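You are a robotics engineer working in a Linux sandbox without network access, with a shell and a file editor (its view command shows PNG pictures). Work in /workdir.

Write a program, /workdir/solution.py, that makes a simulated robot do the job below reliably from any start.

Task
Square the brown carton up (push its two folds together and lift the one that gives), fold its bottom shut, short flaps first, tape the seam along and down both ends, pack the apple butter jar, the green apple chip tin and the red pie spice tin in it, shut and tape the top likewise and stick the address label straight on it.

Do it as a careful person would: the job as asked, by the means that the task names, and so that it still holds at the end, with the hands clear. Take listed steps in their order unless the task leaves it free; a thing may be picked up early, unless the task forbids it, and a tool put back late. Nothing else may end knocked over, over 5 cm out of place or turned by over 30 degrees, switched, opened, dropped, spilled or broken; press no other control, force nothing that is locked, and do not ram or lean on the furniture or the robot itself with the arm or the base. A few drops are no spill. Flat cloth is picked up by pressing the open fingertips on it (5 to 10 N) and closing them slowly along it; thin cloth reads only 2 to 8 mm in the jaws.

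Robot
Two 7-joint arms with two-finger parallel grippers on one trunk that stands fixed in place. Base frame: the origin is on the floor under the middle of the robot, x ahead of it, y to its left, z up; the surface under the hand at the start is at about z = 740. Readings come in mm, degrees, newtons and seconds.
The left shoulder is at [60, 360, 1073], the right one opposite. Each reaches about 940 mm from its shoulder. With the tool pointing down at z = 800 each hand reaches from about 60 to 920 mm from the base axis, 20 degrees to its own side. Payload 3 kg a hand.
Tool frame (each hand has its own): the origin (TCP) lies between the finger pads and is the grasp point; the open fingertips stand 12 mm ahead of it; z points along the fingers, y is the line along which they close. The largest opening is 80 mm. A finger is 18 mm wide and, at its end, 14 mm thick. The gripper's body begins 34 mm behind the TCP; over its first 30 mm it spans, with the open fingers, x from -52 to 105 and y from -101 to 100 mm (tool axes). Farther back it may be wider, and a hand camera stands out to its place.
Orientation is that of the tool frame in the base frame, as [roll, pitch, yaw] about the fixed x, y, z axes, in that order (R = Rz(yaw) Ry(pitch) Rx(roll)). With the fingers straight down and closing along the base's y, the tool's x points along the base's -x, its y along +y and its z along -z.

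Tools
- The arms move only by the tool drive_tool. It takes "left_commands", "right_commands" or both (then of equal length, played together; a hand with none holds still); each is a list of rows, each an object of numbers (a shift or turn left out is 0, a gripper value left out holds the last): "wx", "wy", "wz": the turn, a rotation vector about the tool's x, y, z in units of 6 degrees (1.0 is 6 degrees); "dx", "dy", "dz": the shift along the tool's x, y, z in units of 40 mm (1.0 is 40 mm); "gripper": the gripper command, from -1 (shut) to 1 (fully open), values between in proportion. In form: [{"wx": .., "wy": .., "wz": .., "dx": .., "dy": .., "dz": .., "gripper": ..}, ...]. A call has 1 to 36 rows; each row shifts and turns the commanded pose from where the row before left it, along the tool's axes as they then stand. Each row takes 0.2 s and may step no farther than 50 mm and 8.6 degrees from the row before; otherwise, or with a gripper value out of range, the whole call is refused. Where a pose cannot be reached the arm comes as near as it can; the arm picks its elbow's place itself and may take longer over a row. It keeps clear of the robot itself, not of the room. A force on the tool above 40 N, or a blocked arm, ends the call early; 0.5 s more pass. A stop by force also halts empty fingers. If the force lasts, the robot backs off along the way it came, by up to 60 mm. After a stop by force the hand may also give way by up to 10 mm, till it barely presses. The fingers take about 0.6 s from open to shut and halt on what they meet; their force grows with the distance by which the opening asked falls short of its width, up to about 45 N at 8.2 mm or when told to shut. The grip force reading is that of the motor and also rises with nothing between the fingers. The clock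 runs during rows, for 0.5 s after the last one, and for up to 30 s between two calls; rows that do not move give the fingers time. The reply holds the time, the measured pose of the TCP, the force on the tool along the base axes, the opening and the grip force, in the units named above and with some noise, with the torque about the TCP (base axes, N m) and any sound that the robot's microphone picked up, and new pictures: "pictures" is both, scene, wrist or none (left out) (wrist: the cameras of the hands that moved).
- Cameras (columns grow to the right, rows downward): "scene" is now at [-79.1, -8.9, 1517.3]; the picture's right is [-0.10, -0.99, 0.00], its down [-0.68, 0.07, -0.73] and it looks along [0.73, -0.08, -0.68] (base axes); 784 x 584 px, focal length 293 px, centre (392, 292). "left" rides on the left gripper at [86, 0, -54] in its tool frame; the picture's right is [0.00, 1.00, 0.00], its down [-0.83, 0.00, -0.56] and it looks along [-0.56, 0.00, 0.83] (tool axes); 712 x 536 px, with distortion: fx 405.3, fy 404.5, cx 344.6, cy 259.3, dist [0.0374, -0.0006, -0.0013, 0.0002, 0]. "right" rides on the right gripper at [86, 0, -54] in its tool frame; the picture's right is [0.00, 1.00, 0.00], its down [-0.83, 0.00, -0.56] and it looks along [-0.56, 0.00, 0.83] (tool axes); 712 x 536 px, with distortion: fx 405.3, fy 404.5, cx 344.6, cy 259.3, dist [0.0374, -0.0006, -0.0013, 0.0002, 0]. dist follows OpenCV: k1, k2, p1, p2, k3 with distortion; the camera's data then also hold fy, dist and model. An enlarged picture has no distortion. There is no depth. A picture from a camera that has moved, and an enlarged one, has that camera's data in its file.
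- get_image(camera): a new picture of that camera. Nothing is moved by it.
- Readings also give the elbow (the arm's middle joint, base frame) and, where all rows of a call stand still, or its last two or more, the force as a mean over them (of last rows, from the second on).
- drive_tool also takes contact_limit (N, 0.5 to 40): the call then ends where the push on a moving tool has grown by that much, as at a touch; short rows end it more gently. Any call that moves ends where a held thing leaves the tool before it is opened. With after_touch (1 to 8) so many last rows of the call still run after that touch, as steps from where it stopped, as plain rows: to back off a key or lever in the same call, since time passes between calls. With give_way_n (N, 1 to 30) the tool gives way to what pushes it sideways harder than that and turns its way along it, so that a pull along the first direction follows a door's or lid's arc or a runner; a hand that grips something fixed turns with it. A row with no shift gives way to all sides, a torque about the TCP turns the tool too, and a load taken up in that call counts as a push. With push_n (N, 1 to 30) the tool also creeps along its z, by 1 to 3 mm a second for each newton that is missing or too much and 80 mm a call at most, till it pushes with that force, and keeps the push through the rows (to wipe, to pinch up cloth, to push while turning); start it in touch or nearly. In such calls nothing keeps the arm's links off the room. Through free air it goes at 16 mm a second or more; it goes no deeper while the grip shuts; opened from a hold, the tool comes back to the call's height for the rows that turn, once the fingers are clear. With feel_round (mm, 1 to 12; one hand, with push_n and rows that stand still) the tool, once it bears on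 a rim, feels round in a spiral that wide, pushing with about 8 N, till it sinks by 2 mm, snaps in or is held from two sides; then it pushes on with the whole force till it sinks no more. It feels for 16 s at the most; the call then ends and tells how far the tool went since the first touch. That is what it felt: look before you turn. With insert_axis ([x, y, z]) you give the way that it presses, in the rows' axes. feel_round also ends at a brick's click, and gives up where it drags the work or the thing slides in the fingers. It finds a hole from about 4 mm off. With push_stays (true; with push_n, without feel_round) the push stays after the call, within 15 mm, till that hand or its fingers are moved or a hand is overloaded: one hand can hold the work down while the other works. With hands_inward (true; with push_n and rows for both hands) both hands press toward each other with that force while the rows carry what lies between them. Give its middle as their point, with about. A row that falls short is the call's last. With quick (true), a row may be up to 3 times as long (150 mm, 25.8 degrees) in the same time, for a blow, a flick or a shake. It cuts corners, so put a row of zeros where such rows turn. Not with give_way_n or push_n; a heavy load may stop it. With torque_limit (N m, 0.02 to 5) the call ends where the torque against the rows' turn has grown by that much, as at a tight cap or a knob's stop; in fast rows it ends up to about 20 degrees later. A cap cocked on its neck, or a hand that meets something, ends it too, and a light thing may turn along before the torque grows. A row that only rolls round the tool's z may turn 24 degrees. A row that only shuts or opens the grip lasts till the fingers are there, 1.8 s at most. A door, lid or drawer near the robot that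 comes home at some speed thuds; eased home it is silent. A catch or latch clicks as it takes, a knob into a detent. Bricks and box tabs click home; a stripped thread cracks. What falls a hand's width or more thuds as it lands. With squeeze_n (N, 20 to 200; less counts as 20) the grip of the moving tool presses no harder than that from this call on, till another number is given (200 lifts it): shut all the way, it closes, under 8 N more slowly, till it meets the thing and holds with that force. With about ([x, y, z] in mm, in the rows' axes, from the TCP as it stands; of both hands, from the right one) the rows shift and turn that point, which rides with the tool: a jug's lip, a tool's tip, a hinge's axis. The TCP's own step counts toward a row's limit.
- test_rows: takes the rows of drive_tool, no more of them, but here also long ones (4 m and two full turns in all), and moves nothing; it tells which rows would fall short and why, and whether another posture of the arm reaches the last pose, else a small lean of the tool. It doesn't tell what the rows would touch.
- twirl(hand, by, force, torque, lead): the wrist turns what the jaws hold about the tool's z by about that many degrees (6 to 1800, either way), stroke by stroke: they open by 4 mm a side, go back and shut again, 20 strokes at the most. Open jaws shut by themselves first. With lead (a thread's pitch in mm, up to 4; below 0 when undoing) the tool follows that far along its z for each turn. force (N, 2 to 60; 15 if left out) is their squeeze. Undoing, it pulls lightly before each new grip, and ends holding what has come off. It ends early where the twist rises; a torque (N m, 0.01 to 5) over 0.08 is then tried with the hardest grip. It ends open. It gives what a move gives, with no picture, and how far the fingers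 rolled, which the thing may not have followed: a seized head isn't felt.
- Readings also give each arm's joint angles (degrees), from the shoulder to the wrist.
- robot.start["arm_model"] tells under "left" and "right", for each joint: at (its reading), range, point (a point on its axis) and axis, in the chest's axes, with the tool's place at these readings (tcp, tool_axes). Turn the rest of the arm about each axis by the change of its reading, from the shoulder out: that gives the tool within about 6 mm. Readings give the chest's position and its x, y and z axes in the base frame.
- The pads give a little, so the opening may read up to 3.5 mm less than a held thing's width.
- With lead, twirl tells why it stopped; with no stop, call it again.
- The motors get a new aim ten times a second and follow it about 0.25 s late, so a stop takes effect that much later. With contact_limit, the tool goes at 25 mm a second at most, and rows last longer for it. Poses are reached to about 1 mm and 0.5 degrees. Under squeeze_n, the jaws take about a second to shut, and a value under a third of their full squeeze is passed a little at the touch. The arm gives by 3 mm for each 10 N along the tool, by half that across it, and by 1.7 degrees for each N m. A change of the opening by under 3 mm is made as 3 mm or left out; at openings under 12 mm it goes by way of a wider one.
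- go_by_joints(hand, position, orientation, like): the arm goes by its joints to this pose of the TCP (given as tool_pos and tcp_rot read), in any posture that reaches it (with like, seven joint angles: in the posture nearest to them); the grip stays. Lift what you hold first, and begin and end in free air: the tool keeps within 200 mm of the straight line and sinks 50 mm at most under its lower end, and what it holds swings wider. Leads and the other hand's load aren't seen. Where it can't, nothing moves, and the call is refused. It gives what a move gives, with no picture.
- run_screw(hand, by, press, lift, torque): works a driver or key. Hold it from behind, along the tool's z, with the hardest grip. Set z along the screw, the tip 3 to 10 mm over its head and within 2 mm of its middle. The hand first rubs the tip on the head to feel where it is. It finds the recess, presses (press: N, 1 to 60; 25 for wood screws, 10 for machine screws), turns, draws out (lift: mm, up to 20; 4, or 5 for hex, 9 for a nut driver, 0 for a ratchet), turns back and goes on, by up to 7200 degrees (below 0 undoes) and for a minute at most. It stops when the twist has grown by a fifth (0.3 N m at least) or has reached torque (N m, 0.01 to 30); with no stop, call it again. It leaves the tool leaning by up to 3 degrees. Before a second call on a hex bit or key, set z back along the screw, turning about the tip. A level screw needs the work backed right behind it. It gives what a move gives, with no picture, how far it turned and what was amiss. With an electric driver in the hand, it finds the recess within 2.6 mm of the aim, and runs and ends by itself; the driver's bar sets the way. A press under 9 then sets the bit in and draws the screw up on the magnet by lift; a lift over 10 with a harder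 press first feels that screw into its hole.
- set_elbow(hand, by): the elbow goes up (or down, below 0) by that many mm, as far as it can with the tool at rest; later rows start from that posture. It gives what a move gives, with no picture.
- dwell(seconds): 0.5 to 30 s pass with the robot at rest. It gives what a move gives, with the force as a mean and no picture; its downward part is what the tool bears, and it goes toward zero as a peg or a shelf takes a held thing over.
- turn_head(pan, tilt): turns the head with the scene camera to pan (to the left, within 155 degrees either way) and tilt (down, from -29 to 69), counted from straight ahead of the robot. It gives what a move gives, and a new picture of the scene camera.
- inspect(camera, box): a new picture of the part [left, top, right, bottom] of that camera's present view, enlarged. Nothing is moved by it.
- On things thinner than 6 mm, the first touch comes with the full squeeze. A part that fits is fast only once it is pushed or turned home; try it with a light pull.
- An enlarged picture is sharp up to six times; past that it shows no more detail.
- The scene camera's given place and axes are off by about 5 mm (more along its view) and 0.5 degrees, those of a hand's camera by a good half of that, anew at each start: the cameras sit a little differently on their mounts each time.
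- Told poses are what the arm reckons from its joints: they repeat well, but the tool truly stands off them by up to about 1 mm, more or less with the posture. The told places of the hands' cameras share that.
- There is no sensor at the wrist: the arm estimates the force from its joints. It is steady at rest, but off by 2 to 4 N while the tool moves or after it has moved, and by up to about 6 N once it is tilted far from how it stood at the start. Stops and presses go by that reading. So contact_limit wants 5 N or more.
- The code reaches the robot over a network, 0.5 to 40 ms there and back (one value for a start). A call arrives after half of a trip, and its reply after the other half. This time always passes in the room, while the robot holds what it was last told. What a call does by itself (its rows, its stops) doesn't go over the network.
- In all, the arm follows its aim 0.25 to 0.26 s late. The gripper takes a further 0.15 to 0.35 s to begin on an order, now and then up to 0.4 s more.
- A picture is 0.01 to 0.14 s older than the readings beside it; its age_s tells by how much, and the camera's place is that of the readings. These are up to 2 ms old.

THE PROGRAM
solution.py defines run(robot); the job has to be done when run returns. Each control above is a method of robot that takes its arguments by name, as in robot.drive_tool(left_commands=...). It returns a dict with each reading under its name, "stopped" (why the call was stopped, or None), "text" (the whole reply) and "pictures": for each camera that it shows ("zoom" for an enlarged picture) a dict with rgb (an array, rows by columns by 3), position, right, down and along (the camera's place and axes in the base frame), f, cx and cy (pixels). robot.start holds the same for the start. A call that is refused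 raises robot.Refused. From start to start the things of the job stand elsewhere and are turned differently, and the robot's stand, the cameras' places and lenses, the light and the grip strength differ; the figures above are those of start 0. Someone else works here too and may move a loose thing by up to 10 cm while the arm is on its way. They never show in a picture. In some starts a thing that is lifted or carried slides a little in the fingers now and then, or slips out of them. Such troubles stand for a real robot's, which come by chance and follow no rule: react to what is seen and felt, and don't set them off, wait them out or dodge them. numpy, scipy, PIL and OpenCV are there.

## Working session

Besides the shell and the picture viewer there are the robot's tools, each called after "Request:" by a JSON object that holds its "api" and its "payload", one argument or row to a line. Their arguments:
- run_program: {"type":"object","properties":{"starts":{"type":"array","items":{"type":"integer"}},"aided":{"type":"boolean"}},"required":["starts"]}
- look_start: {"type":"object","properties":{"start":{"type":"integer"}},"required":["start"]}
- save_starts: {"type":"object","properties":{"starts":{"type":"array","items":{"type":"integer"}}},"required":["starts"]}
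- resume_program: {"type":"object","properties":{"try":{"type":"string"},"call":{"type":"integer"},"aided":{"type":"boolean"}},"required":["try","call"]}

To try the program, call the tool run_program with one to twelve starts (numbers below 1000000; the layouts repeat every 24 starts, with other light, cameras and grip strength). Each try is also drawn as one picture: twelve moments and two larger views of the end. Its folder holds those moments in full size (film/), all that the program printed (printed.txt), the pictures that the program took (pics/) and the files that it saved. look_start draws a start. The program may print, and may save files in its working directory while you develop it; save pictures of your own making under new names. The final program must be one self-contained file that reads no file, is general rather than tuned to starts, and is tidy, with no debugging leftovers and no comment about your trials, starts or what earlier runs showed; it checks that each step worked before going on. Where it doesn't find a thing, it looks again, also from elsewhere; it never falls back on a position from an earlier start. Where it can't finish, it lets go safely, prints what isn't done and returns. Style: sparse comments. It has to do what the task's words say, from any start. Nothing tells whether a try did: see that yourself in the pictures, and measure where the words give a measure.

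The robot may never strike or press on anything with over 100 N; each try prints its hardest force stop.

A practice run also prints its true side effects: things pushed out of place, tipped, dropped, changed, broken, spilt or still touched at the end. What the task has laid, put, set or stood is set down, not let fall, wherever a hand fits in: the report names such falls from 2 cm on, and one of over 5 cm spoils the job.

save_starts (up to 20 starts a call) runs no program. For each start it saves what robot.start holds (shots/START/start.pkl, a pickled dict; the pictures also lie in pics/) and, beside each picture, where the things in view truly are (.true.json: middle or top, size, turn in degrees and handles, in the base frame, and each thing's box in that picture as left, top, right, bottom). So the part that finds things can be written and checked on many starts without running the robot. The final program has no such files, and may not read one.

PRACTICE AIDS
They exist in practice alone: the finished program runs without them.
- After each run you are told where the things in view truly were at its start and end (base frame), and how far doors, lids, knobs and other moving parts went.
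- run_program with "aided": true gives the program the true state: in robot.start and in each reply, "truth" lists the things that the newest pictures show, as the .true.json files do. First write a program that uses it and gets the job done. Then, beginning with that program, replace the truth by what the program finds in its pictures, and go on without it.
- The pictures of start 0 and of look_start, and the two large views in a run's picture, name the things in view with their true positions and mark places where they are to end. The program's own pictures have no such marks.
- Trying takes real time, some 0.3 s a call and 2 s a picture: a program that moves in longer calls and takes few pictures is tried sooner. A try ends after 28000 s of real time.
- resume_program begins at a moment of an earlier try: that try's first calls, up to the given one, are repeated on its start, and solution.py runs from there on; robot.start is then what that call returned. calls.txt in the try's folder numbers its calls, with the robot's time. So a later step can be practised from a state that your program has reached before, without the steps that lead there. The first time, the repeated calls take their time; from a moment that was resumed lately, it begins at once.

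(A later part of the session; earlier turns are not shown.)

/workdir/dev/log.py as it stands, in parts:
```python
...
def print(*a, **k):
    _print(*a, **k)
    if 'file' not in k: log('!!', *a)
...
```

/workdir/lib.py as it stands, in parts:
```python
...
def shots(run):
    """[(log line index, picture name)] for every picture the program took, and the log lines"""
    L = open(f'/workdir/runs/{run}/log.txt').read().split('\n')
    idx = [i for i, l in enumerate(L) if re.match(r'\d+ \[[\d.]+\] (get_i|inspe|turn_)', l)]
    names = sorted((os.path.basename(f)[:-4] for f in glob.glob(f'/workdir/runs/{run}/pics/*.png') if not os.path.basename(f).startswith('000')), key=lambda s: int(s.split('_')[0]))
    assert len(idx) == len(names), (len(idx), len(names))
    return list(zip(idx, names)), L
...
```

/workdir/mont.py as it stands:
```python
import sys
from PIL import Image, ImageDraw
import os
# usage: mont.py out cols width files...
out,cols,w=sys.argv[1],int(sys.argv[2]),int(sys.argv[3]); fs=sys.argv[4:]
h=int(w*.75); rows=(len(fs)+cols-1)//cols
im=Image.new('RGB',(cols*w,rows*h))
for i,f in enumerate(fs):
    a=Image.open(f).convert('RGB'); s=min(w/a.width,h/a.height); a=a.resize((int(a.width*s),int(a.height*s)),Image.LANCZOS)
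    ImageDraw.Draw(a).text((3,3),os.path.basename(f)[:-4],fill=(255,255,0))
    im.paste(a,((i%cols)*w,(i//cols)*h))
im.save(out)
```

```bash
cd /workdir && cat src/j_pack.py src/k_label.py src/z_run.py; cat go.sh x.sh lg.sh mk.sh dev/log.py dev/stages.py dev/ed.py
```

```text
# ---------------------------------------------------------------- turning over and packing

def stands_on_end(job):
    """From the head, the carton looks much the same either way up, so a hand looks too."""
    shapes = (lambda p: carton_on_end(p[:3], p[3:]), lambda p: standing_carton(p[:3], p[3:], 90, False))
    job.arms.home()
    views = [job.eyes.zoom_at(job.box, 220, 260), job.eyes.look_over('left', job.box, 480, 130, job.box[2] + 180)]
    job.arms.home()
    for shifts in ((0,), (-70, 0, 70)):
        fits = [(*fit(shape, V(*job.box + shift, *OPEN), views, 'card', (30, 20, 10, 5, 3, 2), doubt=V(30, 30, 15, 2, 2, 2, 2)), k)
                for k, shape in enumerate(shapes) for shift in block(shifts, shifts, (0,))]
        found, share, k = max(fits, key=lambda f: f[1])
        if share > 0.6:
            job.box = found[:3]
            return k == 0
    raise Trouble('the carton is not seen standing')


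def tip_on_end(job):
    """Two level hands take the carton by its long walls and turn it a quarter, its bottom going away."""
    if stands_on_end(job) or not seam_taped(job, *locate_standing(job, SHUT)):
        return
    arms, start = job.arms, job.box.copy()
    ahead, left = heading(start[2]), heading(start[2] + 90)
    back, up = 62, 150
    reach = HALF_LENGTH + CARD / 2 + back
    end = V(job.site.work[0] + 60, max(100, job.site.work[1] + 40), TABLE)

    def hands(legs, off):
        """Each leg: the angle turned, the height of the grip and how far it has come to the end."""
        grip = level(start) - back * ahead
        return [[pose(grip + t * (end - grip) + z * Z + side * (85.5 + off) * left, rot(left, angle - 20) @ aim(-side * left, Z))
                 for angle, z, t in legs] for side in (1, -1)]

    arms.move(*hands([(0, 240, 0)], 55), jaws={'left': 34, 'right': 34})
    arms.move(*hands([(0, up, 0)], 16), step=25)
    arms.move(*hands([(0, up, 0)], -4), step=5, wait=2)
    way = [(a, up * cos(a) + reach * sin(a) + 14, a / 90) for a in range(0, 91, 10)]
    arms.move(*hands(way, -4), step=15, turn=6)
    arms.move(*hands([(90, reach - 1, 1)], -4), step=4, wait=1)
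    arms.move(*hands([(90, reach - 1, 1)], 10), step=5)
    arms.move(*hands([(90, reach + 50, 1)], 30), step=25)
    job.box = V(*(end + (LONG_HINGE + FLAP - up) * ahead)[:2], start[2])
    if not stands_on_end(job):
        raise Trouble('the carton has not turned over')


def stand_upright(job):
    arms, work = job.arms, job.site.work
    if stands_on_end(job):
        ahead = heading(job.box[2])
        T = hang_by_flap(job, level(job.box, TABLE + 2 * HALF_LENGTH + CARD / 2) - SHORT_HINGE * ahead, ahead)
        hanging = pose(level(job.box, TABLE + 270), down(job.box[2] + 90))
        U = pose(level(work, TABLE + 150) + HALF_LENGTH * heading(work[2]), down(work[2] + 90))
        way = [shifted(T, 50 * Z), between(shifted(T, 90 * Z), hanging, 0.5), hanging, shifted(U, 45 * Z)]
        arms.go('left', way, step=25, turn=6)
        arms.go('left', U, step=8, wait=2)
        arms.grip('left', 30)
        arms.go('left', shifted(U, 60 * Z), step=15)
        job.box = work.copy()
        if stands_on_end(job):
            raise Trouble('the carton has not come upright')
    job.bottom_up = False
    locate_standing(job, OPEN)


def spread_long_flaps(job):
    """Bends them outward, so that the hand's body can come down to the rim."""
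    def at(hand, angle, off=0, up=0):
        inward = heading(job.box[2] + (-90 if hand == 'left' else 90))
        along, inner = sin(angle) * inward + cos(angle) * Z, cos(angle) * inward - sin(angle) * Z
        point = level(job.box, job.rim() + up) - HALF_WIDTH * inward + 48 * along + (1.75 + off) * inner
        return touching(aim(sin(20) * inward - cos(20) * Z, -inward), point, inner)

    arms = job.arms
    locate_standing(job, job.flaps, close=True)
    arms.move(*[[at(h, 0, -30, 120), at(h, 0, 16, 50)] for h in HANDS], jaws={'left': 60, 'right': 60})
    arms.move(*[[at(h, 0, 16)] + [at(h, a) for a in range(-10, -101, -15)] for h in HANDS], step=10, wait=2)
    arms.move(*[[at(h, -70), at(h, -45, 5), at(h, -45, 5, 100), HOME[h]] for h in HANDS], step=25)
    locate_standing(job, SPREAD, OPEN)
    if job.flaps[[LEFT, RIGHT]].max() > -30:
        raise Trouble('the long flaps have not stayed spread')


def erect_long_flaps(job):
    """Pushes them just past upright; they spring back to lean out a little, clear of the short flaps."""
    def at(hand, angle, off=0, up=0):
        inward = heading(job.box[2] + (-90 if hand == 'left' else 90))
        along, outer = sin(angle) * inward + cos(angle) * Z, sin(angle) * Z - cos(angle) * inward
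        R = aim(sin(22) * inward - cos(22) * Z, -inward)
        point = level(job.box, job.rim() + up) - (HALF_WIDTH + off) * inward + 52 * along + 1.75 * outer
        return pose(point - R @ V(-9, 0, TIP), R)

    arms = job.arms
    locate_standing(job, job.flaps)
    arms.move(*[[at(h, -50, 35, 100), at(h, -50, 35)] for h in HANDS], jaws={'left': 60, 'right': 60}, step=30)
    arms.move(*[[at(h, a) for a in np.linspace(-50, 7, 6)] for h in HANDS], step=12, wait=2)
    arms.move(*[[at(h, -38), at(h, -38, 20, 100), HOME[h]] for h in HANDS], step=25)
    locate_standing(job, SPREAD / 4, SPREAD)
    if job.flaps[[LEFT, RIGHT]].min() < -25:
        raise Trouble('the long flaps have not come up')


def goods_inside(job):
    """The goods seen in the open carton, each with its place along it."""
    view = job.eyes.look_over('left', job.box, 350, 100, job.box[2] + 180)
    inside = {}
    for good in GOODS:
        plan = Plan((job.box[0] - 100, job.box[0] + 100), (job.box[1] - 70, job.box[1] + 70), TABLE + good.height)
        for blob in plan.blobs(plan.tone(view, good.colour) > 0.5, 500, 14)[:1]:
            place, share = fit(lambda p: placed(pose(6 * Z), lid(good, p)), blob.mean(0), [view], good.colour)
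            inside[good] = level((place if share > 0.5 else blob.mean(0)) - job.box[:2], 0) @ heading(job.box[2])
    return inside


def pack_good(good, job):
    """The jar goes to the far end, the green tin to the near one and the small red tin between them."""
    arms = job.arms
    locate_standing(job, job.flaps)
    inside = goods_inside(job) if job.lifted == good else job.packed
    if good not in inside:
        job.locate_good(good)
        grasp = best_clasp(good, job.goods, [good.tilt], SHALLOW)
        if grasp is None:
            raise Trouble(f'the hand cannot get at the {good.name}')
        T = take_good(job, good, grasp[1])
        job.lifted = good
        lower_into_box(job, good, T, np.mean(list(inside.values())) if len(inside) == 2 else good.along)
        inside = goods_inside(job)
    if good not in inside:
        raise Trouble(f'the {good.name} is not seen in the carton')
    job.packed = inside
    del job.goods[good]


def lower_into_box(job, good, T, along):
    """Goes as deep as the hand's body lets it, which comes to lie on the spread flaps."""
    arms, width = job.arms, job.arms.opening('left')
    z = job.rim() + 2 - 37 * cos(good.tilt) + 22 * abs(sin(good.tilt))
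    high = job.rim() + FLAP + good.height + 15
    arms.go('left', pose(level(T[:3, 3], high), T[:3, :3]), step=25)
    for across in (0, 12, -12):
        U = clasp(job.on_box(along, across, 0), z, job.box[2] + 180, good.tilt)
        arms.go('left', [pose(level(U[:3, 3], max(z + 62, arms.aimed['left'][2, 3])), U[:3, :3]), shifted(U, 62 * Z)], step=25, wait=1)
        if not holds(arms, good):
            raise Trouble(f'the {good.name} slipped out of the fingers')
        if not arms.go('left', U, step=5, wait=1, contact_limit=14) or arms.pose('left')[2, 3] < z + 12:
            break
        arms.go('left', shifted(U, 62 * Z), step=15)
    else:
        raise Trouble(f'there is no room for the {good.name} in the carton')
    arms.go('left', shifted(arms.aimed['left'], -5 * Z), step=3, wait=1)
    arms.grip('left', width + 12)
    arms.go('left', pose(level(U[:3, 3], high), U[:3, :3]), step=25)


# ---------------------------------------------------------------- the label

LABEL_ACROSS = -28  # as on the leaflet, it lies toward the front wall


def pinch_at(hand, tip, azimuth, pitch):
    """One finger over the other, their tips at that point and the camera on the arm's own side."""
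    R = aim(cos(pitch) * heading(azimuth) - sin(pitch) * Z, heading(azimuth + (90 if hand == 'left' else -90)))
    return pose(tip - TIP * R[:, 2], R)


def locate_label(job):
    place = job.eyes.search('address label', find_label, 'right')
    hand = max(HANDS, key=lambda h: leeway(h, camera_over(place, 270, 110, place[2] + 180)))
    view = job.eyes.look_over(hand, place, 270, 110, place[2] + 180)
    job.arms.home()
    place = best_fit(label_sheet, [place], view, 'white', 0.6, reaches=(8, 4, 2))
    if place is None:
        raise Trouble('the address label is not where it was')
    job.label = place


def take_label(job):
    """Pinches the end that stands out from the feeder and peels the label back off its liner."""
    locate_label(job)
    arms, place = job.arms, job.label

    def at(hand, along, dz):
        return pinch_at(hand, level(place, LABEL_Z + dz) + (along - 41) * heading(place[2]), place[2], 42)

    def white_on_feeder():
        view = job.eyes.look(hand)
        return share_of(view, 'white', carry(standing(place, LABEL_Z), block(range(-20, 41, 5), range(-25, 26, 5), (0,))))

    hand = max(HANDS, key=lambda h: min(wrist_over(h, at(h, *leg))[0] for leg in ((-14, 0), (46, 112))))
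    arms.swing(hand, at(hand, 10, 150), wrist_over(hand, at(hand, -14, 0))[1])
    arms.go(hand, [at(hand, 10, 150), at(hand, -14, 45)], jaws=40, step=25)
    arms.go(hand, [at(hand, -14, 3), at(hand, 0, 0)], step=8, wait=1)
    before = white_on_feeder()
    if before < 0.25:
        raise Trouble('the address label is not under the fingers')
    arms.go(hand, at(hand, 0, 10), jaws=0, step=2, wait=3)
    arms.go(hand, [at(hand, n - n * cos(45), n * sin(45)) for n in (18, 48, 88, 128, 158)], step=8, wait=2)
    if white_on_feeder() > before / 2:
        arms.grip(hand, 40)
        raise Trouble('the address label has stayed on the feeder')
    return hand


def stick_label(job):
    """Lets the hanging end land first and lays the rest down from there."""
    locate_standing(job, SHUT, close=True)
    hand = job.attempt(take_label)
    arms, azimuth = job.arms, job.box[2]
    far_end = job.on_box(54, LABEL_ACROSS, job.rim() + 2)

    def at(along, dz):
        return pinch_at(hand, far_end + along * heading(azimuth) + dz * Z, azimuth, 40)

    arms.go(hand, [shifted(arms.aimed[hand], 50 * Z), at(-57, 130), at(-57, 88)], step=25, wait=3)
    arms.go(hand, [at(-57, 76), at(-68, 66), at(-80, 47), at(-89, 28), at(-93, 19)], step=4, wait=1)
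    arms.grip(hand, 20, wait=3)
    arms.go(hand, [at(-105, 21), at(-125, 24)], step=3, wait=1)
    arms.go(hand, at(-130, 70), step=10)


def label_on_top(job):
    """The label's place on the carton: along, across and the angle to the seam."""
    view = locate_standing(job, SHUT, close=True)[1]
    top = standing(job.box, job.rim() + 2)
    plan = Plan((job.box[0] - 110, job.box[0] + 110), (job.box[1] - 80, job.box[1] + 80), top[2, 3])
    sheets = plan.blobs((plan.tone(view, 'card') < 0.3) & (plan.tone(view, 'white') > 0.55), 4000, 10, 14)
    starts = [V(0, LABEL_ACROSS, 0)] + [V(*carry(inverse(top), level(m))[:2], wrap(a - job.box[2], 180))
                                        for m, a, _, _ in map(rectangle, sheets[:1])]
    place = best_fit(lambda p: placed(top @ pose(-LABEL_Z * Z), label_sheet(p)), starts, view, 'white', 0.6)
    if place is None:
        raise Trouble('the address label is not seen on the carton')
    return place


def press_label(job):
    arms = job.arms
    along, across, _ = label_on_top(job)
    for offset in (42, 14, -14, -42):
        T = pose(job.on_box(along + offset, across, job.rim() + 2 + TIP), down(job.box[2] + 180))
        arms.go('left', shifted(T, 14 * Z), jaws=30, step=25)
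        arms.go('left', shifted(T, -4 * Z), step=5, wait=2)
        arms.go('left', shifted(T, 14 * Z), step=8)
    skew = label_on_top(job)[2]
    if abs(skew) > 5:
        print(f'The label lies {abs(skew):.0f} degrees askew.')


# ---------------------------------------------------------------- the job

STEPS = (  # what it is, how it is done and how often it may be tried
    ('finding the things', look_round, 2),
    ('making room', make_room, 1),
    ('squaring the carton up', square_up, 4),
    ('standing it bottom up', stand_bottom_up, 3),
    ('folding the bottom shut', fold_flaps, 4),
    ('taping the bottom', tape_seam, 3),
    ('tipping the carton on end', tip_on_end, 3),
    ('standing it upright', stand_upright, 3),
    ('spreading the top flaps', spread_long_flaps, 3),
    *((f'packing the {good.name}', partial(pack_good, good), 4) for good in GOODS),
    ('raising the top flaps', erect_long_flaps, 3),
    ('folding the top shut', fold_flaps, 4),
    ('taping the top', tape_seam, 3),
    ('putting the tape gun back', return_gun, 3),
    ('sticking the label on', stick_label, 1),
    ('pressing the label down', press_label, 2))


def run(robot):
    job = Job(robot)
    for k, (_, step, tries) in enumerate(STEPS):
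        try:
            job.attempt(step, tries)
        except Exception as trouble:
            print(f'Stopped: {trouble}. Not done: {", ".join(name for name, _, _ in STEPS[k:])}.')
            job.arms.let_go()
            return
    print('The carton is packed, taped and labelled.')
#!/bin/sh
# go.sh [last stage|-] [state json] : dev build
cd /workdir
{ if [ -n "$2" ]; then echo "STATE = _json.loads('''$(cat $2)''')"; else echo "STATE = None"; fi
  echo "BASE = STATE['call'] if STATE else 0"
  echo "def run(robot): run_stages(robot, STATE, '$1')"; } > dev/_tail.py
./mk.sh dev/log.py dev/_tail.py
[ -n "$2" ] && grep -o '"call": [0-9]*' $2; true
#!/bin/sh
# x.sh dev/file.py state.json : runs exp(job) from that state
cd /workdir; { echo "STATE = _json.loads('''$(cat $2)''')"; echo "BASE = STATE['call']"
cat <<'F'
def run(robot):
    job = Job(Spy(robot)); restore(job, STATE)
    try: exp(job)
    except Exception as t: print('FAILED', repr(t)); log(_tb.format_exc())
F
} > dev/_tail.py; ./mk.sh dev/log.py $1 dev/_tail.py; grep -o '"call": [0-9]*' $2
#!/bin/sh
# lg.sh RUN FROM TO [width] : compact log between two patterns (Q=1 keeps joints)
sed -n "/$2/,/$3/p" /workdir/runs/$1*/log.txt | grep -v "^  File\|^    [a-z~^]\|>home:\|>swing:" | sed 's/drive [a-z_]*:[0-9]*>//; s/_logged_box:[0-9]*>//; s/ T[-0-9.]*,[-0-9.,]*//g; s/\[[0-9.]*\] //; s/; the commanded pose.*//' | { if [ -z "$Q" ]; then sed 's/ q[-0-9,]*//g'; else cat; fi; } | cut -c1-${4:-170}
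#!/bin/sh
# mk.sh [extra dev files] : builds solution.py from src/ (plus dev files)
cd /workdir; cat src/[a-z]_*.py "$@" > solution.py
python3 -m py_compile solution.py


# ---- dev logging
import json as _json, traceback as _tb
np.set_printoptions(precision=1, suppress=True, linewidth=200)
SEEN = {}
LOG = open('log.txt', 'w')
def log(*a): print(*a, file=LOG, flush=True)
def both(*a): print(*a); log(*a)
class Spy:
    def __init__(self, robot): self.r, self.n, self.start, self.t, self.Refused = robot, 0, robot.start, 0, robot.Refused
    def __getattr__(self, name):
        def f(**kw):
            r = getattr(self.r, name)(**kw); self.n += 1; self.t = r.get('time_s', self.t)
            T = {t['name']: t for t in r.get('truth', [])}
            who = [f'{x.name}:{x.lineno}' for x in _tb.extract_stack()[:-1] if x.name not in ('call', 'move', 'go', 'grip', 'look', 'zoom', 'zoom_at', 'attempt', 'run', '<module>', '_run_code', '_run_module_as_main', 'run_path', '_run_module_code')][-2:]
            s = f'{self.n + BASE} [{self.t:.1f}] {name[:5]} ' + '>'.join(who)
            if name in ('inspect', 'get_image'):
                SEEN.clear(); SEEN.update(T)
                c = T.get('brown carton')
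                s += ' ' + ' '.join(f"{n[13:].replace(' flap','').replace('bottom','B').replace('top','T')}={v['now']}" for n, v in sorted(T.items()) if 'now' in v and abs(v['now']) > .9 and 'back wall' not in n) + (f" {c['centre']} {c['yaw']} {c['tilt']}" if c else '')
            elif name != 'test_rows':
                for h in HANDS:
                    if h + '_commands' in kw or kw.get('hand') == h or name == 'dwell':
                        s += f" |{h[0]} p" + ','.join(f'{v:.1f}' for v in r[h+'_tool_pos']) + ' F' + ','.join(f'{v:.1f}' for v in r[h+'_force']) + (' T' + ','.join(f'{v:.2f}' for v in r[h+'_torque']) if 'tape' in s or 'bear' in s or 'exp' in s else '') + f" o{r[h+'_opening']:.1f} g{r[h+'_grasp_force']:.0f} q" + ','.join(f'{v:.0f}' for v in r[h+'_joint angles'])
                if r['stopped']: s += f" STOP {r['stopped']}"
                s += ' ' + ' '.join(l[:170] for l in r['text'].split('\n') if not l.startswith(('time_s','left_','right_','left joints','right joints','chest','head','stops so far','stopped in','hardest')))
            log(s)
            return r
        return f
def dump(job, name, n):
    d = dict(lenses={k: (l.grey.tolist(), l.error.tolist()) for k, l in job.eyes.lenses.items()},
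             table=[float(job.eyes.table.front), float(job.eyes.table.left), None if job.eyes.table.leaflet is None else job.eyes.table.leaflet.tolist()],
             goods={g.name: list(map(float, p)) for g, p in job.goods.items()}, site=[job.site.work.tolist(), job.site.flat.tolist(), float(job.site.shelf)],
             call=n, stage=name, bottom_up=job.bottom_up, flaps=list(map(float, job.flaps)), packed={g.name: float(a) for g, a in job.packed.items()}, **{k: getattr(job, k).tolist() for k in ('box', 'gun', 'gun_home', 'label') if getattr(job, k) is not None})
    _json.dump(d, open(f'state_{name}.json', 'w'))
def restore(job, d):
    for k, (g, e) in d['lenses'].items(): job.eyes.lenses[k].grey, job.eyes.lenses[k].error = V(*g), V(*e)
    t = d['table']; job.eyes.table = Table(t[0], t[1], None if t[2] is None else np.array(t[2]))
    job.goods = {g: V(*d['goods'][g.name]) for g in GOODS if g.name in d['goods']}
    job.site = Site(V(*d['site'][0]), V(*d['site'][1]), d['site'][2])
    for k in ('box', 'gun', 'gun_home', 'label'): setattr(job, k, V(*d[k]) if k in d else None)
    job.bottom_up = d.get('bottom_up', True); job.flaps = V(*d.get('flaps', OPEN)); job.packed = {g: d['packed'][g.name] for g in GOODS if g.name in d.get('packed', {})}
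    job.eyes.wide = job.eyes.look('scene')
_locate_box = Job.locate_box
def _logged_box(self, name, *a, **k):
    r = _locate_box(self, name, *a, **k); log('      box', name, self.box, r[0]); return r
Job.locate_box = _logged_box
_print = print
def print(*a, **k):
    _print(*a, **k)
    if 'file' not in k: log('!!', *a)
def both(*a): print(*a)
def _wrap(name, show=lambda a, r: r):
    f = globals()[name]
    def g(*a, **k):
        r = f(*a, **k); log('      ' + name, show(a, r)); return r
    globals()[name] = g
_wrap('locate_standing', lambda a, r: a[0].flaps); _wrap('taped'); _wrap('label_on_top'); _wrap('goods_inside', lambda a, r: {g.colour: round(float(v), 1) for g, v in r.items()})
NAMES = 'look room square stand fold1 tape1 tip upright spread jar green red erect fold2 tape2 gunback label press'.split()
def run_stages(robot, state=None, last=None):
    spy = Spy(robot); job = Job(spy); stages = list(zip(NAMES, STEPS))
    if state:
        restore(job, state); stages = stages[NAMES.index(state['stage']) + 1:]
    for name, (_, f, tries) in stages:
        try: job.attempt(f, tries)
        except Exception as t:
            print(f'FAILED {name} at call {spy.n + BASE}: {t!r}'); log(_tb.format_exc()); return job
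        dump(job, name, spy.n + BASE); log(f'== {name} done, call {spy.n + BASE}, t={spy.t:.0f} box {job.box}')
        if name == last: break
    print(f'done to {name}, call {spy.n + BASE}')
    return job
_put = put_gun_down
def put_gun_down(job):
    job.eyes.look('right'); _put(job)
_hold = hold_flaps
def hold_flaps(job):
    job.eyes.look('right'); _hold(job)
_fit = fit
def fit(*a, **k):
    r = _fit(*a, **k)
    if len(a[1]) == 7: log('      fit7', r[0], '%.2f' % r[1])
    return r
def _label(job):
    locate_standing(job, SHUT, close=True); job.attempt(take_label); stick_label(job)
STAGES = [('look', lambda j: j.attempt(look_round)), ('room', make_room), ('square', lambda j: j.attempt(square_up, iter((9, 10.5, 8)))),
          ('stand', stand_bottom_up), ('fold1', fold_flaps), ('tape1', tape_seam), ('tip', tip_on_end), ('upright', stand_upright),
          ('spread', spread_long_flaps), ('pack', lambda j: [j.attempt(pack_good, g) for g in GOODS]), ('erect', erect_long_flaps),
          ('fold2', fold_flaps), ('tape2', tape_seam), ('gunback', return_gun), ('label', _label), ('press', press_label)]
def edit(f, *pairs):
    s=open(f).read()
    for a,b in pairs:
        assert s.count(a)==1, (f,a,s.count(a))
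        s=s.replace(a,b)
    open(f,'w').write(s)
def between(f,a,b,new):
    s=open(f).read(); i=s.index(a); j=s.index(b,i) if b else len(s)
    open(f,'w').write(s[:i]+new+s[j:])
```

```bash
cd /workdir && ls runs | tail -20; ls runs/061_start4 runs/061_start4/film | head -60; cat runs/061_start4/printed.txt | tail -20
```

```text
056_start6
056_start7
056_start8
056_start9
057_start7
058_start7
059_start7
060_start7
061_start1
061_start10
061_start11
061_start12
061_start13
061_start14
061_start4
061_start5
061_start6
061_start7
061_start8
061_start9
runs/061_start4:
calls.txt
film
film.png
log.txt
pics
printed.txt
solution.py
state_fold1.json
state_look.json
state_room.json
state_spread.json
state_square.json
state_stand.json
state_tape1.json
state_tip.json
state_upright.json

runs/061_start4/film:
00_0s.png
01_24s.png
02_49s.png
03_82s.png
04_105s.png
05_135s.png
06_197s.png
07_248s.png
08_313s.png
09_414s.png
10_519s.png
11_626s.png
Trying again: stopped in row 7 (left hand): the held thing left the tool; the commanded pose is now the measured one
Trying again: the apple butter jar is not to be seen
Trying again: the apple butter jar is not to be seen
FAILED jar at call 295: Trouble('the apple butter jar is not to be seen')
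```

```bash
cd /workdir && for s in 1 4 5 6 7 8 9 10 11 12 13 14; do echo "== $s"; grep '^!!' runs/061_start$s/log.txt | cut -c1-200; done; cat lib.py
```

```text
== 1
!! Trying again: stopped in row 14 (right hand): the held thing left the tool; the commanded pose is now the measured one
!! Trying again: stopped in row 7 (left hand): the held thing left the tool; the commanded pose is now the measured one
!! Trying again: the tape gun is not to be seen
!! Trying again: the tape gun is not to be seen
!! Trying again: the tape gun is not to be seen
!! Trying again: the tape gun is not to be seen
!! Trying again: the tape gun is not to be seen
!! Trying again: the tape gun is not to be seen
!! Trying again: the tape gun is not to be seen
!! Trying again: the tape gun is not to be seen
!! FAILED tape2 at call 456: Trouble('the tape gun is not to be seen')
== 4
!! Trying again: stopped in row 7 (left hand): the held thing left the tool; the commanded pose is now the measured one
!! Trying again: the apple butter jar is not to be seen
!! Trying again: the apple butter jar is not to be seen
!! FAILED jar at call 295: Trouble('the apple butter jar is not to be seen')
== 5
!! Trying again: a flap has not stayed folded
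!! done to press, call 484
== 6
!! Trying again: the red pie spice tin is not where it was
!! Trying again: the tape gun caught on the carton
!! Trying again: stopped in row 4 (left hand): the held thing left the tool; the commanded pose is now the measured one
!! done to press, call 491
== 7
!! done to press, call 437
== 8
!! Trying again: stopped in row 7 (left hand): the held thing left the tool; the commanded pose is now the measured one
!! Trying again: the green apple chip tin is not to be seen
!! FAILED room at call 49: Trouble('the green apple chip tin is not to be seen')
== 9
!! Trying again: the green apple chip tin is not where it was
!! Trying again: the tape does not run along the seam and down both ends
!! Trying again: the tape does not run along the seam and down both ends
!! FAILED tape1 at call 301: Trouble('the tape does not run along the seam and down both ends')
== 10
!! Trying again: stopped in row 5 (left hand): the held thing left the tool; the commanded pose is now the measured one
!! Trying again: the green apple chip tin is not to be seen
!! FAILED room at call 49: Trouble('the green apple chip tin is not to be seen')
== 11
!! Trying again: the green apple chip tin is not where it was
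!! done to press, call 451
== 12
!! Trying again: the green apple chip tin is not where it was
!! Trying again: stopped in row 4 (left hand): the held thing left the tool; the commanded pose is now the measured one
!! Trying again: stopped in row 5 (left hand): the held thing left the tool; the commanded pose is now the measured one
!! done to press, call 488
== 13
!! Trying again: a flap has not stayed folded
!! done to press, call 459
== 14
!! Trying again: a flap has not stayed folded
!! Trying again: a flap has not stayed folded
!! Trying again: a flap has not stayed folded
!! Trying again: the tape does not run along the seam and down both ends
!! Trying again: the tape does not run along the seam and down both ends
!! FAILED tape1 at call 324: Trouble('the tape does not run along the seam and down both ends')
import glob, json, os, sys, time, pickle
for f in sorted(glob.glob('/workdir/src/[a-y]_*.py')): exec(compile(open(f).read(), f, 'exec'))
import tools
np.set_printoptions(precision=1, suppress=True, linewidth=200)
def draw(view, solids, img=None, col=(0,255,255)):
    img = np.clip(view.rgb,0,255).astype(np.uint8) if img is None else img
    for s in solids:
        h = cv2.convexHull(view.project(s).astype(np.float32))
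        cv2.polylines(img, [np.round(h*16).astype(np.int32)], True, col, 1, cv2.LINE_AA, 4)
    return img
def show(view, colour, solids, reach=4, k=2, tone=False):
    t=view.tone(colour); o=Outline(view,t,solids,reach); uv=o.points(np.vstack(solids))
    img=(np.dstack([t]*3)*200 if tone else np.clip(view.rgb,0,255)).astype(np.uint8)
    img=cv2.resize(img,None,fx=k,fy=k,interpolation=cv2.INTER_LINEAR)
    for a,b,keep in zip(uv,o.edge,o.keep):
        if keep:
            cv2.circle(img,tuple(((a+.5)*k).astype(int)),1,(0,255,255),-1); cv2.circle(img,tuple(((b+.5)*k).astype(int)),1,(255,0,0),-1)
    lo=np.maximum(uv.min(0)-25,0).astype(int)*k; hi=(uv.max(0)+25).astype(int)*k
    return img[lo[1]:hi[1],lo[0]:hi[0]]
def sheet(ims,cols,w,name='v/a.png'):
    ims=[cv2.resize(a,(w,int(a.shape[0]*w/a.shape[1])),interpolation=cv2.INTER_AREA) for a in ims]
    rows=[]
    for i in range(0,len(ims),cols):
        r=ims[i:i+cols]; h=max(a.shape[0] for a in r); row=np.zeros((h,w*cols,3),np.uint8)
        for j,a in enumerate(r): row[:a.shape[0],j*w:(j+1)*w]=a
        rows.append(row)
    tools.save('/workdir/'+name,np.vstack(rows))
def true_things(i):
    T={}
    for f in glob.glob(f'/workdir/shots/{i%24}/pics/*.true.json'):
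        for t in json.load(open(f))['things']: T[t['name']]=t
    return T
def true_flat(i):
    T=true_things(i)
    if 'brown carton' in T: c=T['brown carton']; return V(*(V(*c['centre'])+70*heading(c['yaw']))[:2],c['yaw'])
    c=T['brown carton inside']; y=c['yaw']; p=V(*c.get('centre',c.get('top')))+45*heading(y+90)+70*heading(y); return V(p[0],p[1],y)
def pics(d,kind): return [tools.load(f) for f in sorted(glob.glob(f'/workdir/{d}/pics/*_{kind}.png')) if not os.path.basename(f).startswith('000')]
def state(run, stage='look'): return json.load(open(glob.glob(f'/workdir/runs/{run}/state_{stage}.json')[0]))
def view_of(run, name):
    cam = name.split('_')[1]; cam = 'scene' if cam == 'zoom' else cam
    L = Lens(6, .6); g, e = state(run)['lenses'][cam]; L.grey, L.error = V(*g), V(*e)
    return View(tools.load(f'/workdir/runs/{run}/pics/{name}.png'), L)
import re
def shots(run):
    """[(log line index, picture name)] for every picture the program took, and the log lines"""
    L = open(f'/workdir/runs/{run}/log.txt').read().split('\n')
    idx = [i for i, l in enumerate(L) if re.match(r'\d+ \[[\d.]+\] (get_i|inspe|turn_)', l)]
    names = sorted((os.path.basename(f)[:-4] for f in glob.glob(f'/workdir/runs/{run}/pics/*.png') if not os.path.basename(f).startswith('000')), key=lambda s: int(s.split('_')[0]))
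    assert len(idx) == len(names), (len(idx), len(names))
    return list(zip(idx, names)), L
def nums(s): return V(*map(float, re.findall(r'-?\d+\.?\d*', s)))
class FakeJob(Job):
    def __init__(self, box, bottom_up): self.box, self.bottom_up = V(*box), bottom_up
```

```bash
cd /workdir && cat > t12.py <<'E'
from lib import *
for run in ('061_start4','061_start10','061_start8'):
    S,L=shots(run)
    print(run,[ (n, L[i][:60]) for i,n in S[-10:]])
E
python3 t12.py; sed -n '/== spread done/,$p' runs/061_start4/log.txt | cut -c1-200 | head -50; sed -n '/== look done/,$p' runs/061_start10/log.txt | cut -c1-200 | head -30
```

```text
061_start4 [('320_left', '277 [600.9] get_i search:750>look_over:712 front T=-48.5 [64'), ('322_left', '279 [603.4] get_i search:750>look_over:712 back B=90.2 back '), ('324_left', '281 [606.0] get_i search:750>look_over:712 back B=90.2 back '), ('328_zoom', '284 [611.3] inspe _logged_box:1816>locate_box:804 front T=-4'), ('330_left', '286 [614.9] get_i goods_inside:1595>look_over:712 back B=90.'), ('332_zoom', '288 [618.3] inspe search:746>zoom_across:708 front T=-48.5 ['), ('333_zoom', '289 [618.3] inspe search:746>zoom_across:708 front T=-48.5 ['), ('335_left', '291 [620.8] get_i search:750>look_over:712 front T=-48.5 [64'), ('337_left', '293 [623.3] get_i search:750>look_over:712 back B=90.2 back '), ('339_left', '295 [625.9] get_i search:750>look_over:712 back B=90.2 back ')]
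061_start10 [('037_zoom', '32 [38.6] inspe search:746>zoom_across:708  [628.0, 76.0, 74'), ('040_left', '34 [40.9] get_i search:750>look_over:712  [628.0, 76.0, 742.'), ('042_left', '36 [43.5] get_i search:750>look_over:712 left wall=2.0 [628.'), ('045_left', '38 [46.0] get_i search:750>look_over:712 left wall=2.0 [628.'), ('049_zoom', '41 [51.1] inspe search:746>zoom_across:708  [628.0, 76.0, 74'), ('050_zoom', '42 [51.1] inspe search:746>zoom_across:708  [628.0, 76.0, 74'), ('051_zoom', '43 [51.1] inspe search:746>zoom_across:708  [628.0, 76.0, 74'), ('053_left', '45 [53.5] get_i search:750>look_over:712  [628.0, 76.0, 742.'), ('055_left', '47 [56.1] get_i search:750>look_over:712 left wall=2.0 [628.'), ('058_left', '49 [58.7] get_i search:750>look_over:712 left wall=2.0 [628.')]
061_start8 [('038_zoom', '32 [42.2] inspe search:746>zoom_across:708 '), ('040_left', '34 [44.6] get_i search:750>look_over:712 '), ('042_left', '36 [47.1] get_i search:750>look_over:712 left wall=2.0 [676.'), ('045_left', '38 [49.6] get_i search:750>look_over:712 left wall=2.0 right'), ('049_zoom', '41 [54.8] inspe search:746>zoom_across:708  [676.0, 35.0, 74'), ('050_zoom', '42 [54.8] inspe search:746>zoom_across:708  [676.0, 35.0, 74'), ('051_zoom', '43 [54.8] inspe search:746>zoom_across:708  [676.0, 35.0, 74'), ('053_left', '45 [57.2] get_i search:750>look_over:712  [676.0, 35.0, 742.'), ('055_left', '47 [59.7] get_i search:750>look_over:712 left wall=2.0 [676.'), ('058_left', '49 [62.2] get_i search:750>look_over:712 left wall=2.0 right')]
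== spread done, call 245, t=558 box [645.  -14.4  -3. ]
246 [557.8] inspe _logged_box:1816>locate_box:804 front T=-48.5 [641.0, -86.0, 792.0] 177.0 90
      box standing [645.1 -14.3  -3. ] [  1.  -49.2   0.  -47.9  90.3]
247 [557.8] inspe search:746>zoom_across:708 front T=-48.5 [641.0, -86.0, 792.0] 177.0 90
248 [561.0] drive pack_good:1615>take_good:878 |l p705.6,387.3,856.1 F-0.2,0.9,0.7 o80.0 g0 q-1,30,-2,114,34,27,-76 
249 [562.3] drive pack_good:1615>take_good:879 |l p705.2,387.0,832.0 F-0.9,1.8,1.5 o80.0 g0 q-2,33,-1,113,35,25,-78 
250 [562.3] get_i pack_good:1615>take_good:880 back B=90.2 back T=-49.4 front T=-48.5 left B=89.9 left wall=89.8 right wall=89.8 [641.0, -86.0, 792.0] 177.0 90
251 [564.2] drive pack_good:1615>take_good:884 |l p707.1,390.4,803.7 F-1.5,1.5,1.7 o80.0 g0 q-3,37,0,111,36,23,-80 
252 [566.0] drive pack_good:1615>take_good:886 |l p707.1,390.3,803.6 F-1.5,1.6,1.7 o51.7 g31 q-3,37,0,111,36,23,-80 
253 [568.1] drive pack_good:1617>lower_into_box:1630 |l p706.9,390.4,962.0 F-0.8,1.6,0.4 o0.0 g24 q-0,19,-5,113,26,38,-69 STOP stopped in row 7 (left hand): the held thing left the tool; the commanded
!! Trying again: stopped in row 7 (left hand): the held thing left the tool; the commanded pose is now the measured one
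254 [569.8] drive run_stages:1835>let_go:673 |l p692.4,404.2,1018.9 F-1.3,1.1,0.0 o0.0 g24 q-1,12,-6,114,24,44,-67 
255 [571.9] drive let_go:676>home:657 |l p449.3,450.0,1050.0 F0.3,0.7,-0.3 o0.0 g24 q-7,-25,-6,147,-3,57,-11 
256 [571.9] inspe _logged_box:1816>locate_box:804 front T=-48.5 [641.0, -86.0, 792.0] 177.0 90
      box standing [645.  -14.3  -3. ] [  1.  -49.2   0.  -47.9  90.3]
257 [575.6] drive goods_inside:1595>look_over:711 |l p631.9,-13.6,1035.4 F-0.5,0.2,0.9 o80.0 g0 q19,27,18,88,-9,67,35 
258 [575.6] get_i goods_inside:1595>look_over:712 back B=90.2 back T=-49.4 front B=90.2 front T=-48.5 left wall=89.8 right B=89.9 right wall=89.8 [641.0, -86.0, 792.0] 177.0 90
      goods_inside {}
259 [579.0] drive search:743>home:657 |l p450.7,450.2,1050.4 F0.1,-0.1,0.4 o80.0 g0 q-7,-24,-6,147,-3,57,-11 
260 [579.0] inspe search:746>zoom_across:708 front T=-48.5 [641.0, -86.0, 792.0] 177.0 90
261 [579.0] inspe search:746>zoom_across:708 front T=-48.5 [641.0, -86.0, 792.0] 177.0 90
262 [581.2] drive search:750>look_over:711 |l p615.8,500.5,1064.6 F-0.3,1.1,0.1 o80.0 g0 q-7,5,-8,114,1,62,-15 
263 [581.2] get_i search:750>look_over:712 front T=-48.5 [641.0, -86.0, 792.0] 177.0 90
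264 [583.8] drive search:750>look_over:711 |l p616.8,250.5,1065.9 F0.2,1.8,0.1 o80.0 g0 q7,4,5,115,-0,62,11 
265 [583.8] get_i search:750>look_over:712 back B=90.2 back T=-49.4 front T=-48.5 left wall=89.8 right B=89.9 right wall=89.8 [641.0, -86.0, 792.0] 177.0 90
266 [586.2] drive search:750>look_over:711 |l p617.6,0.7,1066.1 F-0.9,0.5,0.3 o80.0 g0 q22,21,13,91,-5,68,36 
267 [586.2] get_i search:750>look_over:712 back B=90.2 back T=-49.4 front B=90.2 front T=-48.5 left wall=89.8 right B=89.9 right wall=89.8 [641.0, -86.0, 792.0] 177.0 90
!! Trying again: the apple butter jar is not to be seen
268 [588.2] drive run_stages:1835>let_go:673 |l p617.1,0.8,1126.2 F-0.5,0.8,-0.3 o80.0 g0 q22,20,14,84,-4,76,36 
269 [591.5] drive let_go:676>home:657 |l p449.0,450.3,1050.9 F0.0,-0.8,0.8 o80.0 g0 q-2,-25,-11,147,-5,58,-9 
270 [591.5] inspe _logged_box:1816>locate_box:804 front T=-48.5 [641.0, -86.0, 792.0] 177.0 90
      box standing [645.1 -14.4  -2.9] [  1.  -49.3   0.  -47.8  90.2]
271 [595.2] drive goods_inside:1595>look_over:711 |l p631.1,-14.3,1034.0 F-0.2,0.8,0.2 o80.0 g0 q22,26,13,88,-6,66,34 
272 [595.2] get_i goods_inside:1595>look_over:712 back B=90.2 back T=-49.4 front B=90.2 front T=-48.5 left wall=89.8 right B=89.9 right wall=89.8 [641.0, -86.0, 792.0] 177.0 90
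      goods_inside {}
273 [598.6] drive search:743>home:657 |l p449.2,449.6,1049.2 F-0.2,0.9,0.4 o80.0 g0 q-3,-25,-10,147,-5,57,-9 
274 [598.6] inspe search:746>zoom_across:708 front T=-48.5 [641.0, -86.0, 792.0] 177.0 90
275 [598.6] inspe search:746>zoom_across:708 front T=-48.5 [641.0, -86.0, 792.0] 177.0 90
276 [600.9] drive search:750>look_over:711 |l p616.9,499.6,1065.4 F-0.2,1.2,0.3 o80.0 g0 q-2,5,-12,113,1,62,-15 
277 [600.9] get_i search:750>look_over:712 front T=-48.5 [641.0, -86.0, 792.0] 177.0 90
278 [603.4] drive search:750>look_over:711 |l p616.3,249.6,1065.7 F-0.2,0.9,0.3 o80.0 g0 q11,4,1,115,-0,62,11 
279 [603.4] get_i search:750>look_over:712 back B=90.2 back T=-49.4 front T=-48.5 left wall=89.8 right B=89.9 right wall=89.8 [641.0, -86.0, 792.0] 177.0 90
280 [606.0] drive search:750>look_over:711 |l p616.3,-0.0,1066.1 F-0.4,1.6,0.5 o80.0 g0 q25,21,10,91,-4,68,35 
281 [606.0] get_i search:750>look_over:712 back B=90.2 back T=-49.4 front B=90.2 front T=-48.5 left wall=89.8 right B=89.9 right wall=89.8 [641.0, -86.0, 792.0] 177.0 90
!! Trying again: the apple butter jar is not to be seen
282 [607.9] drive run_stages:1835>let_go:673 |l p616.3,0.2,1125.7 F0.4,0.3,0.0 o80.0 g0 q25,20,10,84,-3,77,35 
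283 [611.3] drive let_go:676>home:657 |l p450.9,450.6,1048.6 F-0.6,-0.3,0.3 o80.0 g0 q4,-25,-16,147,-8,58,-7 
284 [611.3] inspe _logged_box:1816>locate_box:804 front T=-48.5 [641.0, -86.0, 792.0] 177.0 90
      box standing [645.1 -14.3  -3. ] [  1.  -49.2   0.  -47.8  90.3]
285 [614.9] drive goods_inside:1595>look_over:711 |l p630.3,-14.8,1036.8 F-0.5,-0.1,-0.2 o80.0 g0 q26,25,8,89,-4,66,32 
== look done, call 18, t=22 box [649.6   9.6 -72.2]
19 [22.2] inspe search:746>zoom_across:708  [628.0, 76.0, 742.0] -72.0 0
20 [22.2] inspe search:746>zoom_across:708  [628.0, 76.0, 742.0] -72.0 0
21 [22.2] inspe search:746>zoom_across:708  [628.0, 76.0, 742.0] -72.0 0
22 [26.8] drive put_one_aside:926>take_good:878 |l p682.5,276.5,860.9 F-0.7,0.9,0.6 o80.0 g0 q-4,30,12,110,-9,41,13 
23 [28.2] drive put_one_aside:926>take_good:879 |l p682.6,276.4,836.5 F0.0,0.4,0.7 o80.0 g0 q-3,33,11,110,-10,38,14 
24 [28.2] get_i put_one_aside:926>take_good:880 left wall=2.0 [628.0, 76.0, 742.0] -72.0 0
25 [30.8] drive put_one_aside:926>take_good:884 |l p683.2,277.3,792.7 F-0.9,0.1,2.1 o80.0 g0 q-4,38,11,108,-12,34,16 
26 [32.6] drive put_one_aside:926>take_good:886 |l p683.2,277.4,792.6 F-0.9,0.2,2.0 o53.0 g21 q-4,38,11,108,-12,34,15 
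27 [34.1] drive make_room:940>put_one_aside:927 |l p676.4,285.5,884.3 F0.6,-0.5,0.0 o0.0 g5 q-6,27,14,111,-9,43,12 STOP stopped in row 5 (left hand): the held thing left the tool; the commanded pose i
!! Trying again: stopped in row 5 (left hand): the held thing left the tool; the commanded pose is now the measured one
28 [35.9] drive make_room:940>let_go:673 |l p676.3,286.2,944.6 F-0.9,1.4,-1.7 o0.0 g16 q-7,21,14,110,-7,50,11 
29 [38.6] drive let_go:676>home:657 |l p449.7,450.3,1049.7 F-0.1,-1.3,0.3 o0.0 g16 q-16,-24,3,147,2,57,-15 
30 [38.6] inspe search:746>zoom_across:708  [628.0, 76.0, 742.0] -72.0 0
31 [38.6] inspe search:746>zoom_across:708  [628.0, 76.0, 742.0] -72.0 0
32 [38.6] inspe search:746>zoom_across:708  [628.0, 76.0, 742.0] -72.0 0
33 [40.9] drive search:750>look_over:711 |l p594.0,500.2,1065.9 F-1.0,1.0,-0.7 o79.7 g0 q-17,1,2,118,0,61,-15 
34 [40.9] get_i search:750>look_over:712  [628.0, 76.0, 742.0] -72.0 0
35 [43.5] drive search:750>look_over:711 |l p594.8,250.2,1066.0 F-1.9,0.4,-0.2 o79.7 g0 q-4,-0,15,119,0,60,12 
36 [43.5] get_i search:750>look_over:712 left wall=2.0 [628.0, 76.0, 742.0] -72.0 0
37 [46.0] drive search:750>look_over:711 |l p595.5,0.7,1065.8 F-0.4,1.4,0.6 o79.7 g0 q11,19,27,96,-9,67,40 
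38 [46.0] get_i search:750>look_over:712 left wall=2.0 [628.0, 76.0, 742.0] -72.0 0
!! Trying again: the green apple chip tin is not to be seen
39 [48.0] drive make_room:940>let_go:673 |l p595.6,0.4,1126.2 F0.8,-0.3,-1.1 o79.7 g0 q11,17,27,90,-8,75,39 
40 [51.1] drive let_go:676>home:657 |l p450.3,450.6,1050.3 F1.3,-0.6,0.6 o79.7 g0 q-11,-24,-2,147,-1,57,-12 
41 [51.1] inspe search:746>zoom_across:708  [628.0, 76.0, 742.0] -72.0 0
42 [51.1] inspe search:746>zoom_across:708  [628.0, 76.0, 742.0] -72.0 0
43 [51.1] inspe search:746>zoom_across:708  [628.0, 76.0, 742.0] -72.0 0
44 [53.5] drive search:750>look_over:711 |l p595.0,499.3,1065.6 F-1.1,-0.4,0.0 o79.7 g0 q-11,1,-3,118,0,61,-15 
45 [53.5] get_i search:750>look_over:712  [628.0, 76.0, 742.0] -72.0 0
```

```bash
cd /workdir && python3 mont.py v/a.png 3 600 runs/061_start4/pics/332_zoom.png runs/061_start4/pics/335_left.png runs/061_start10/pics/049_zoom.png runs/061_start10/pics/055_left.png runs/061_start8/pics/049_zoom.png runs/061_start8/pics/055_left.png
```

```text
(no output)
```

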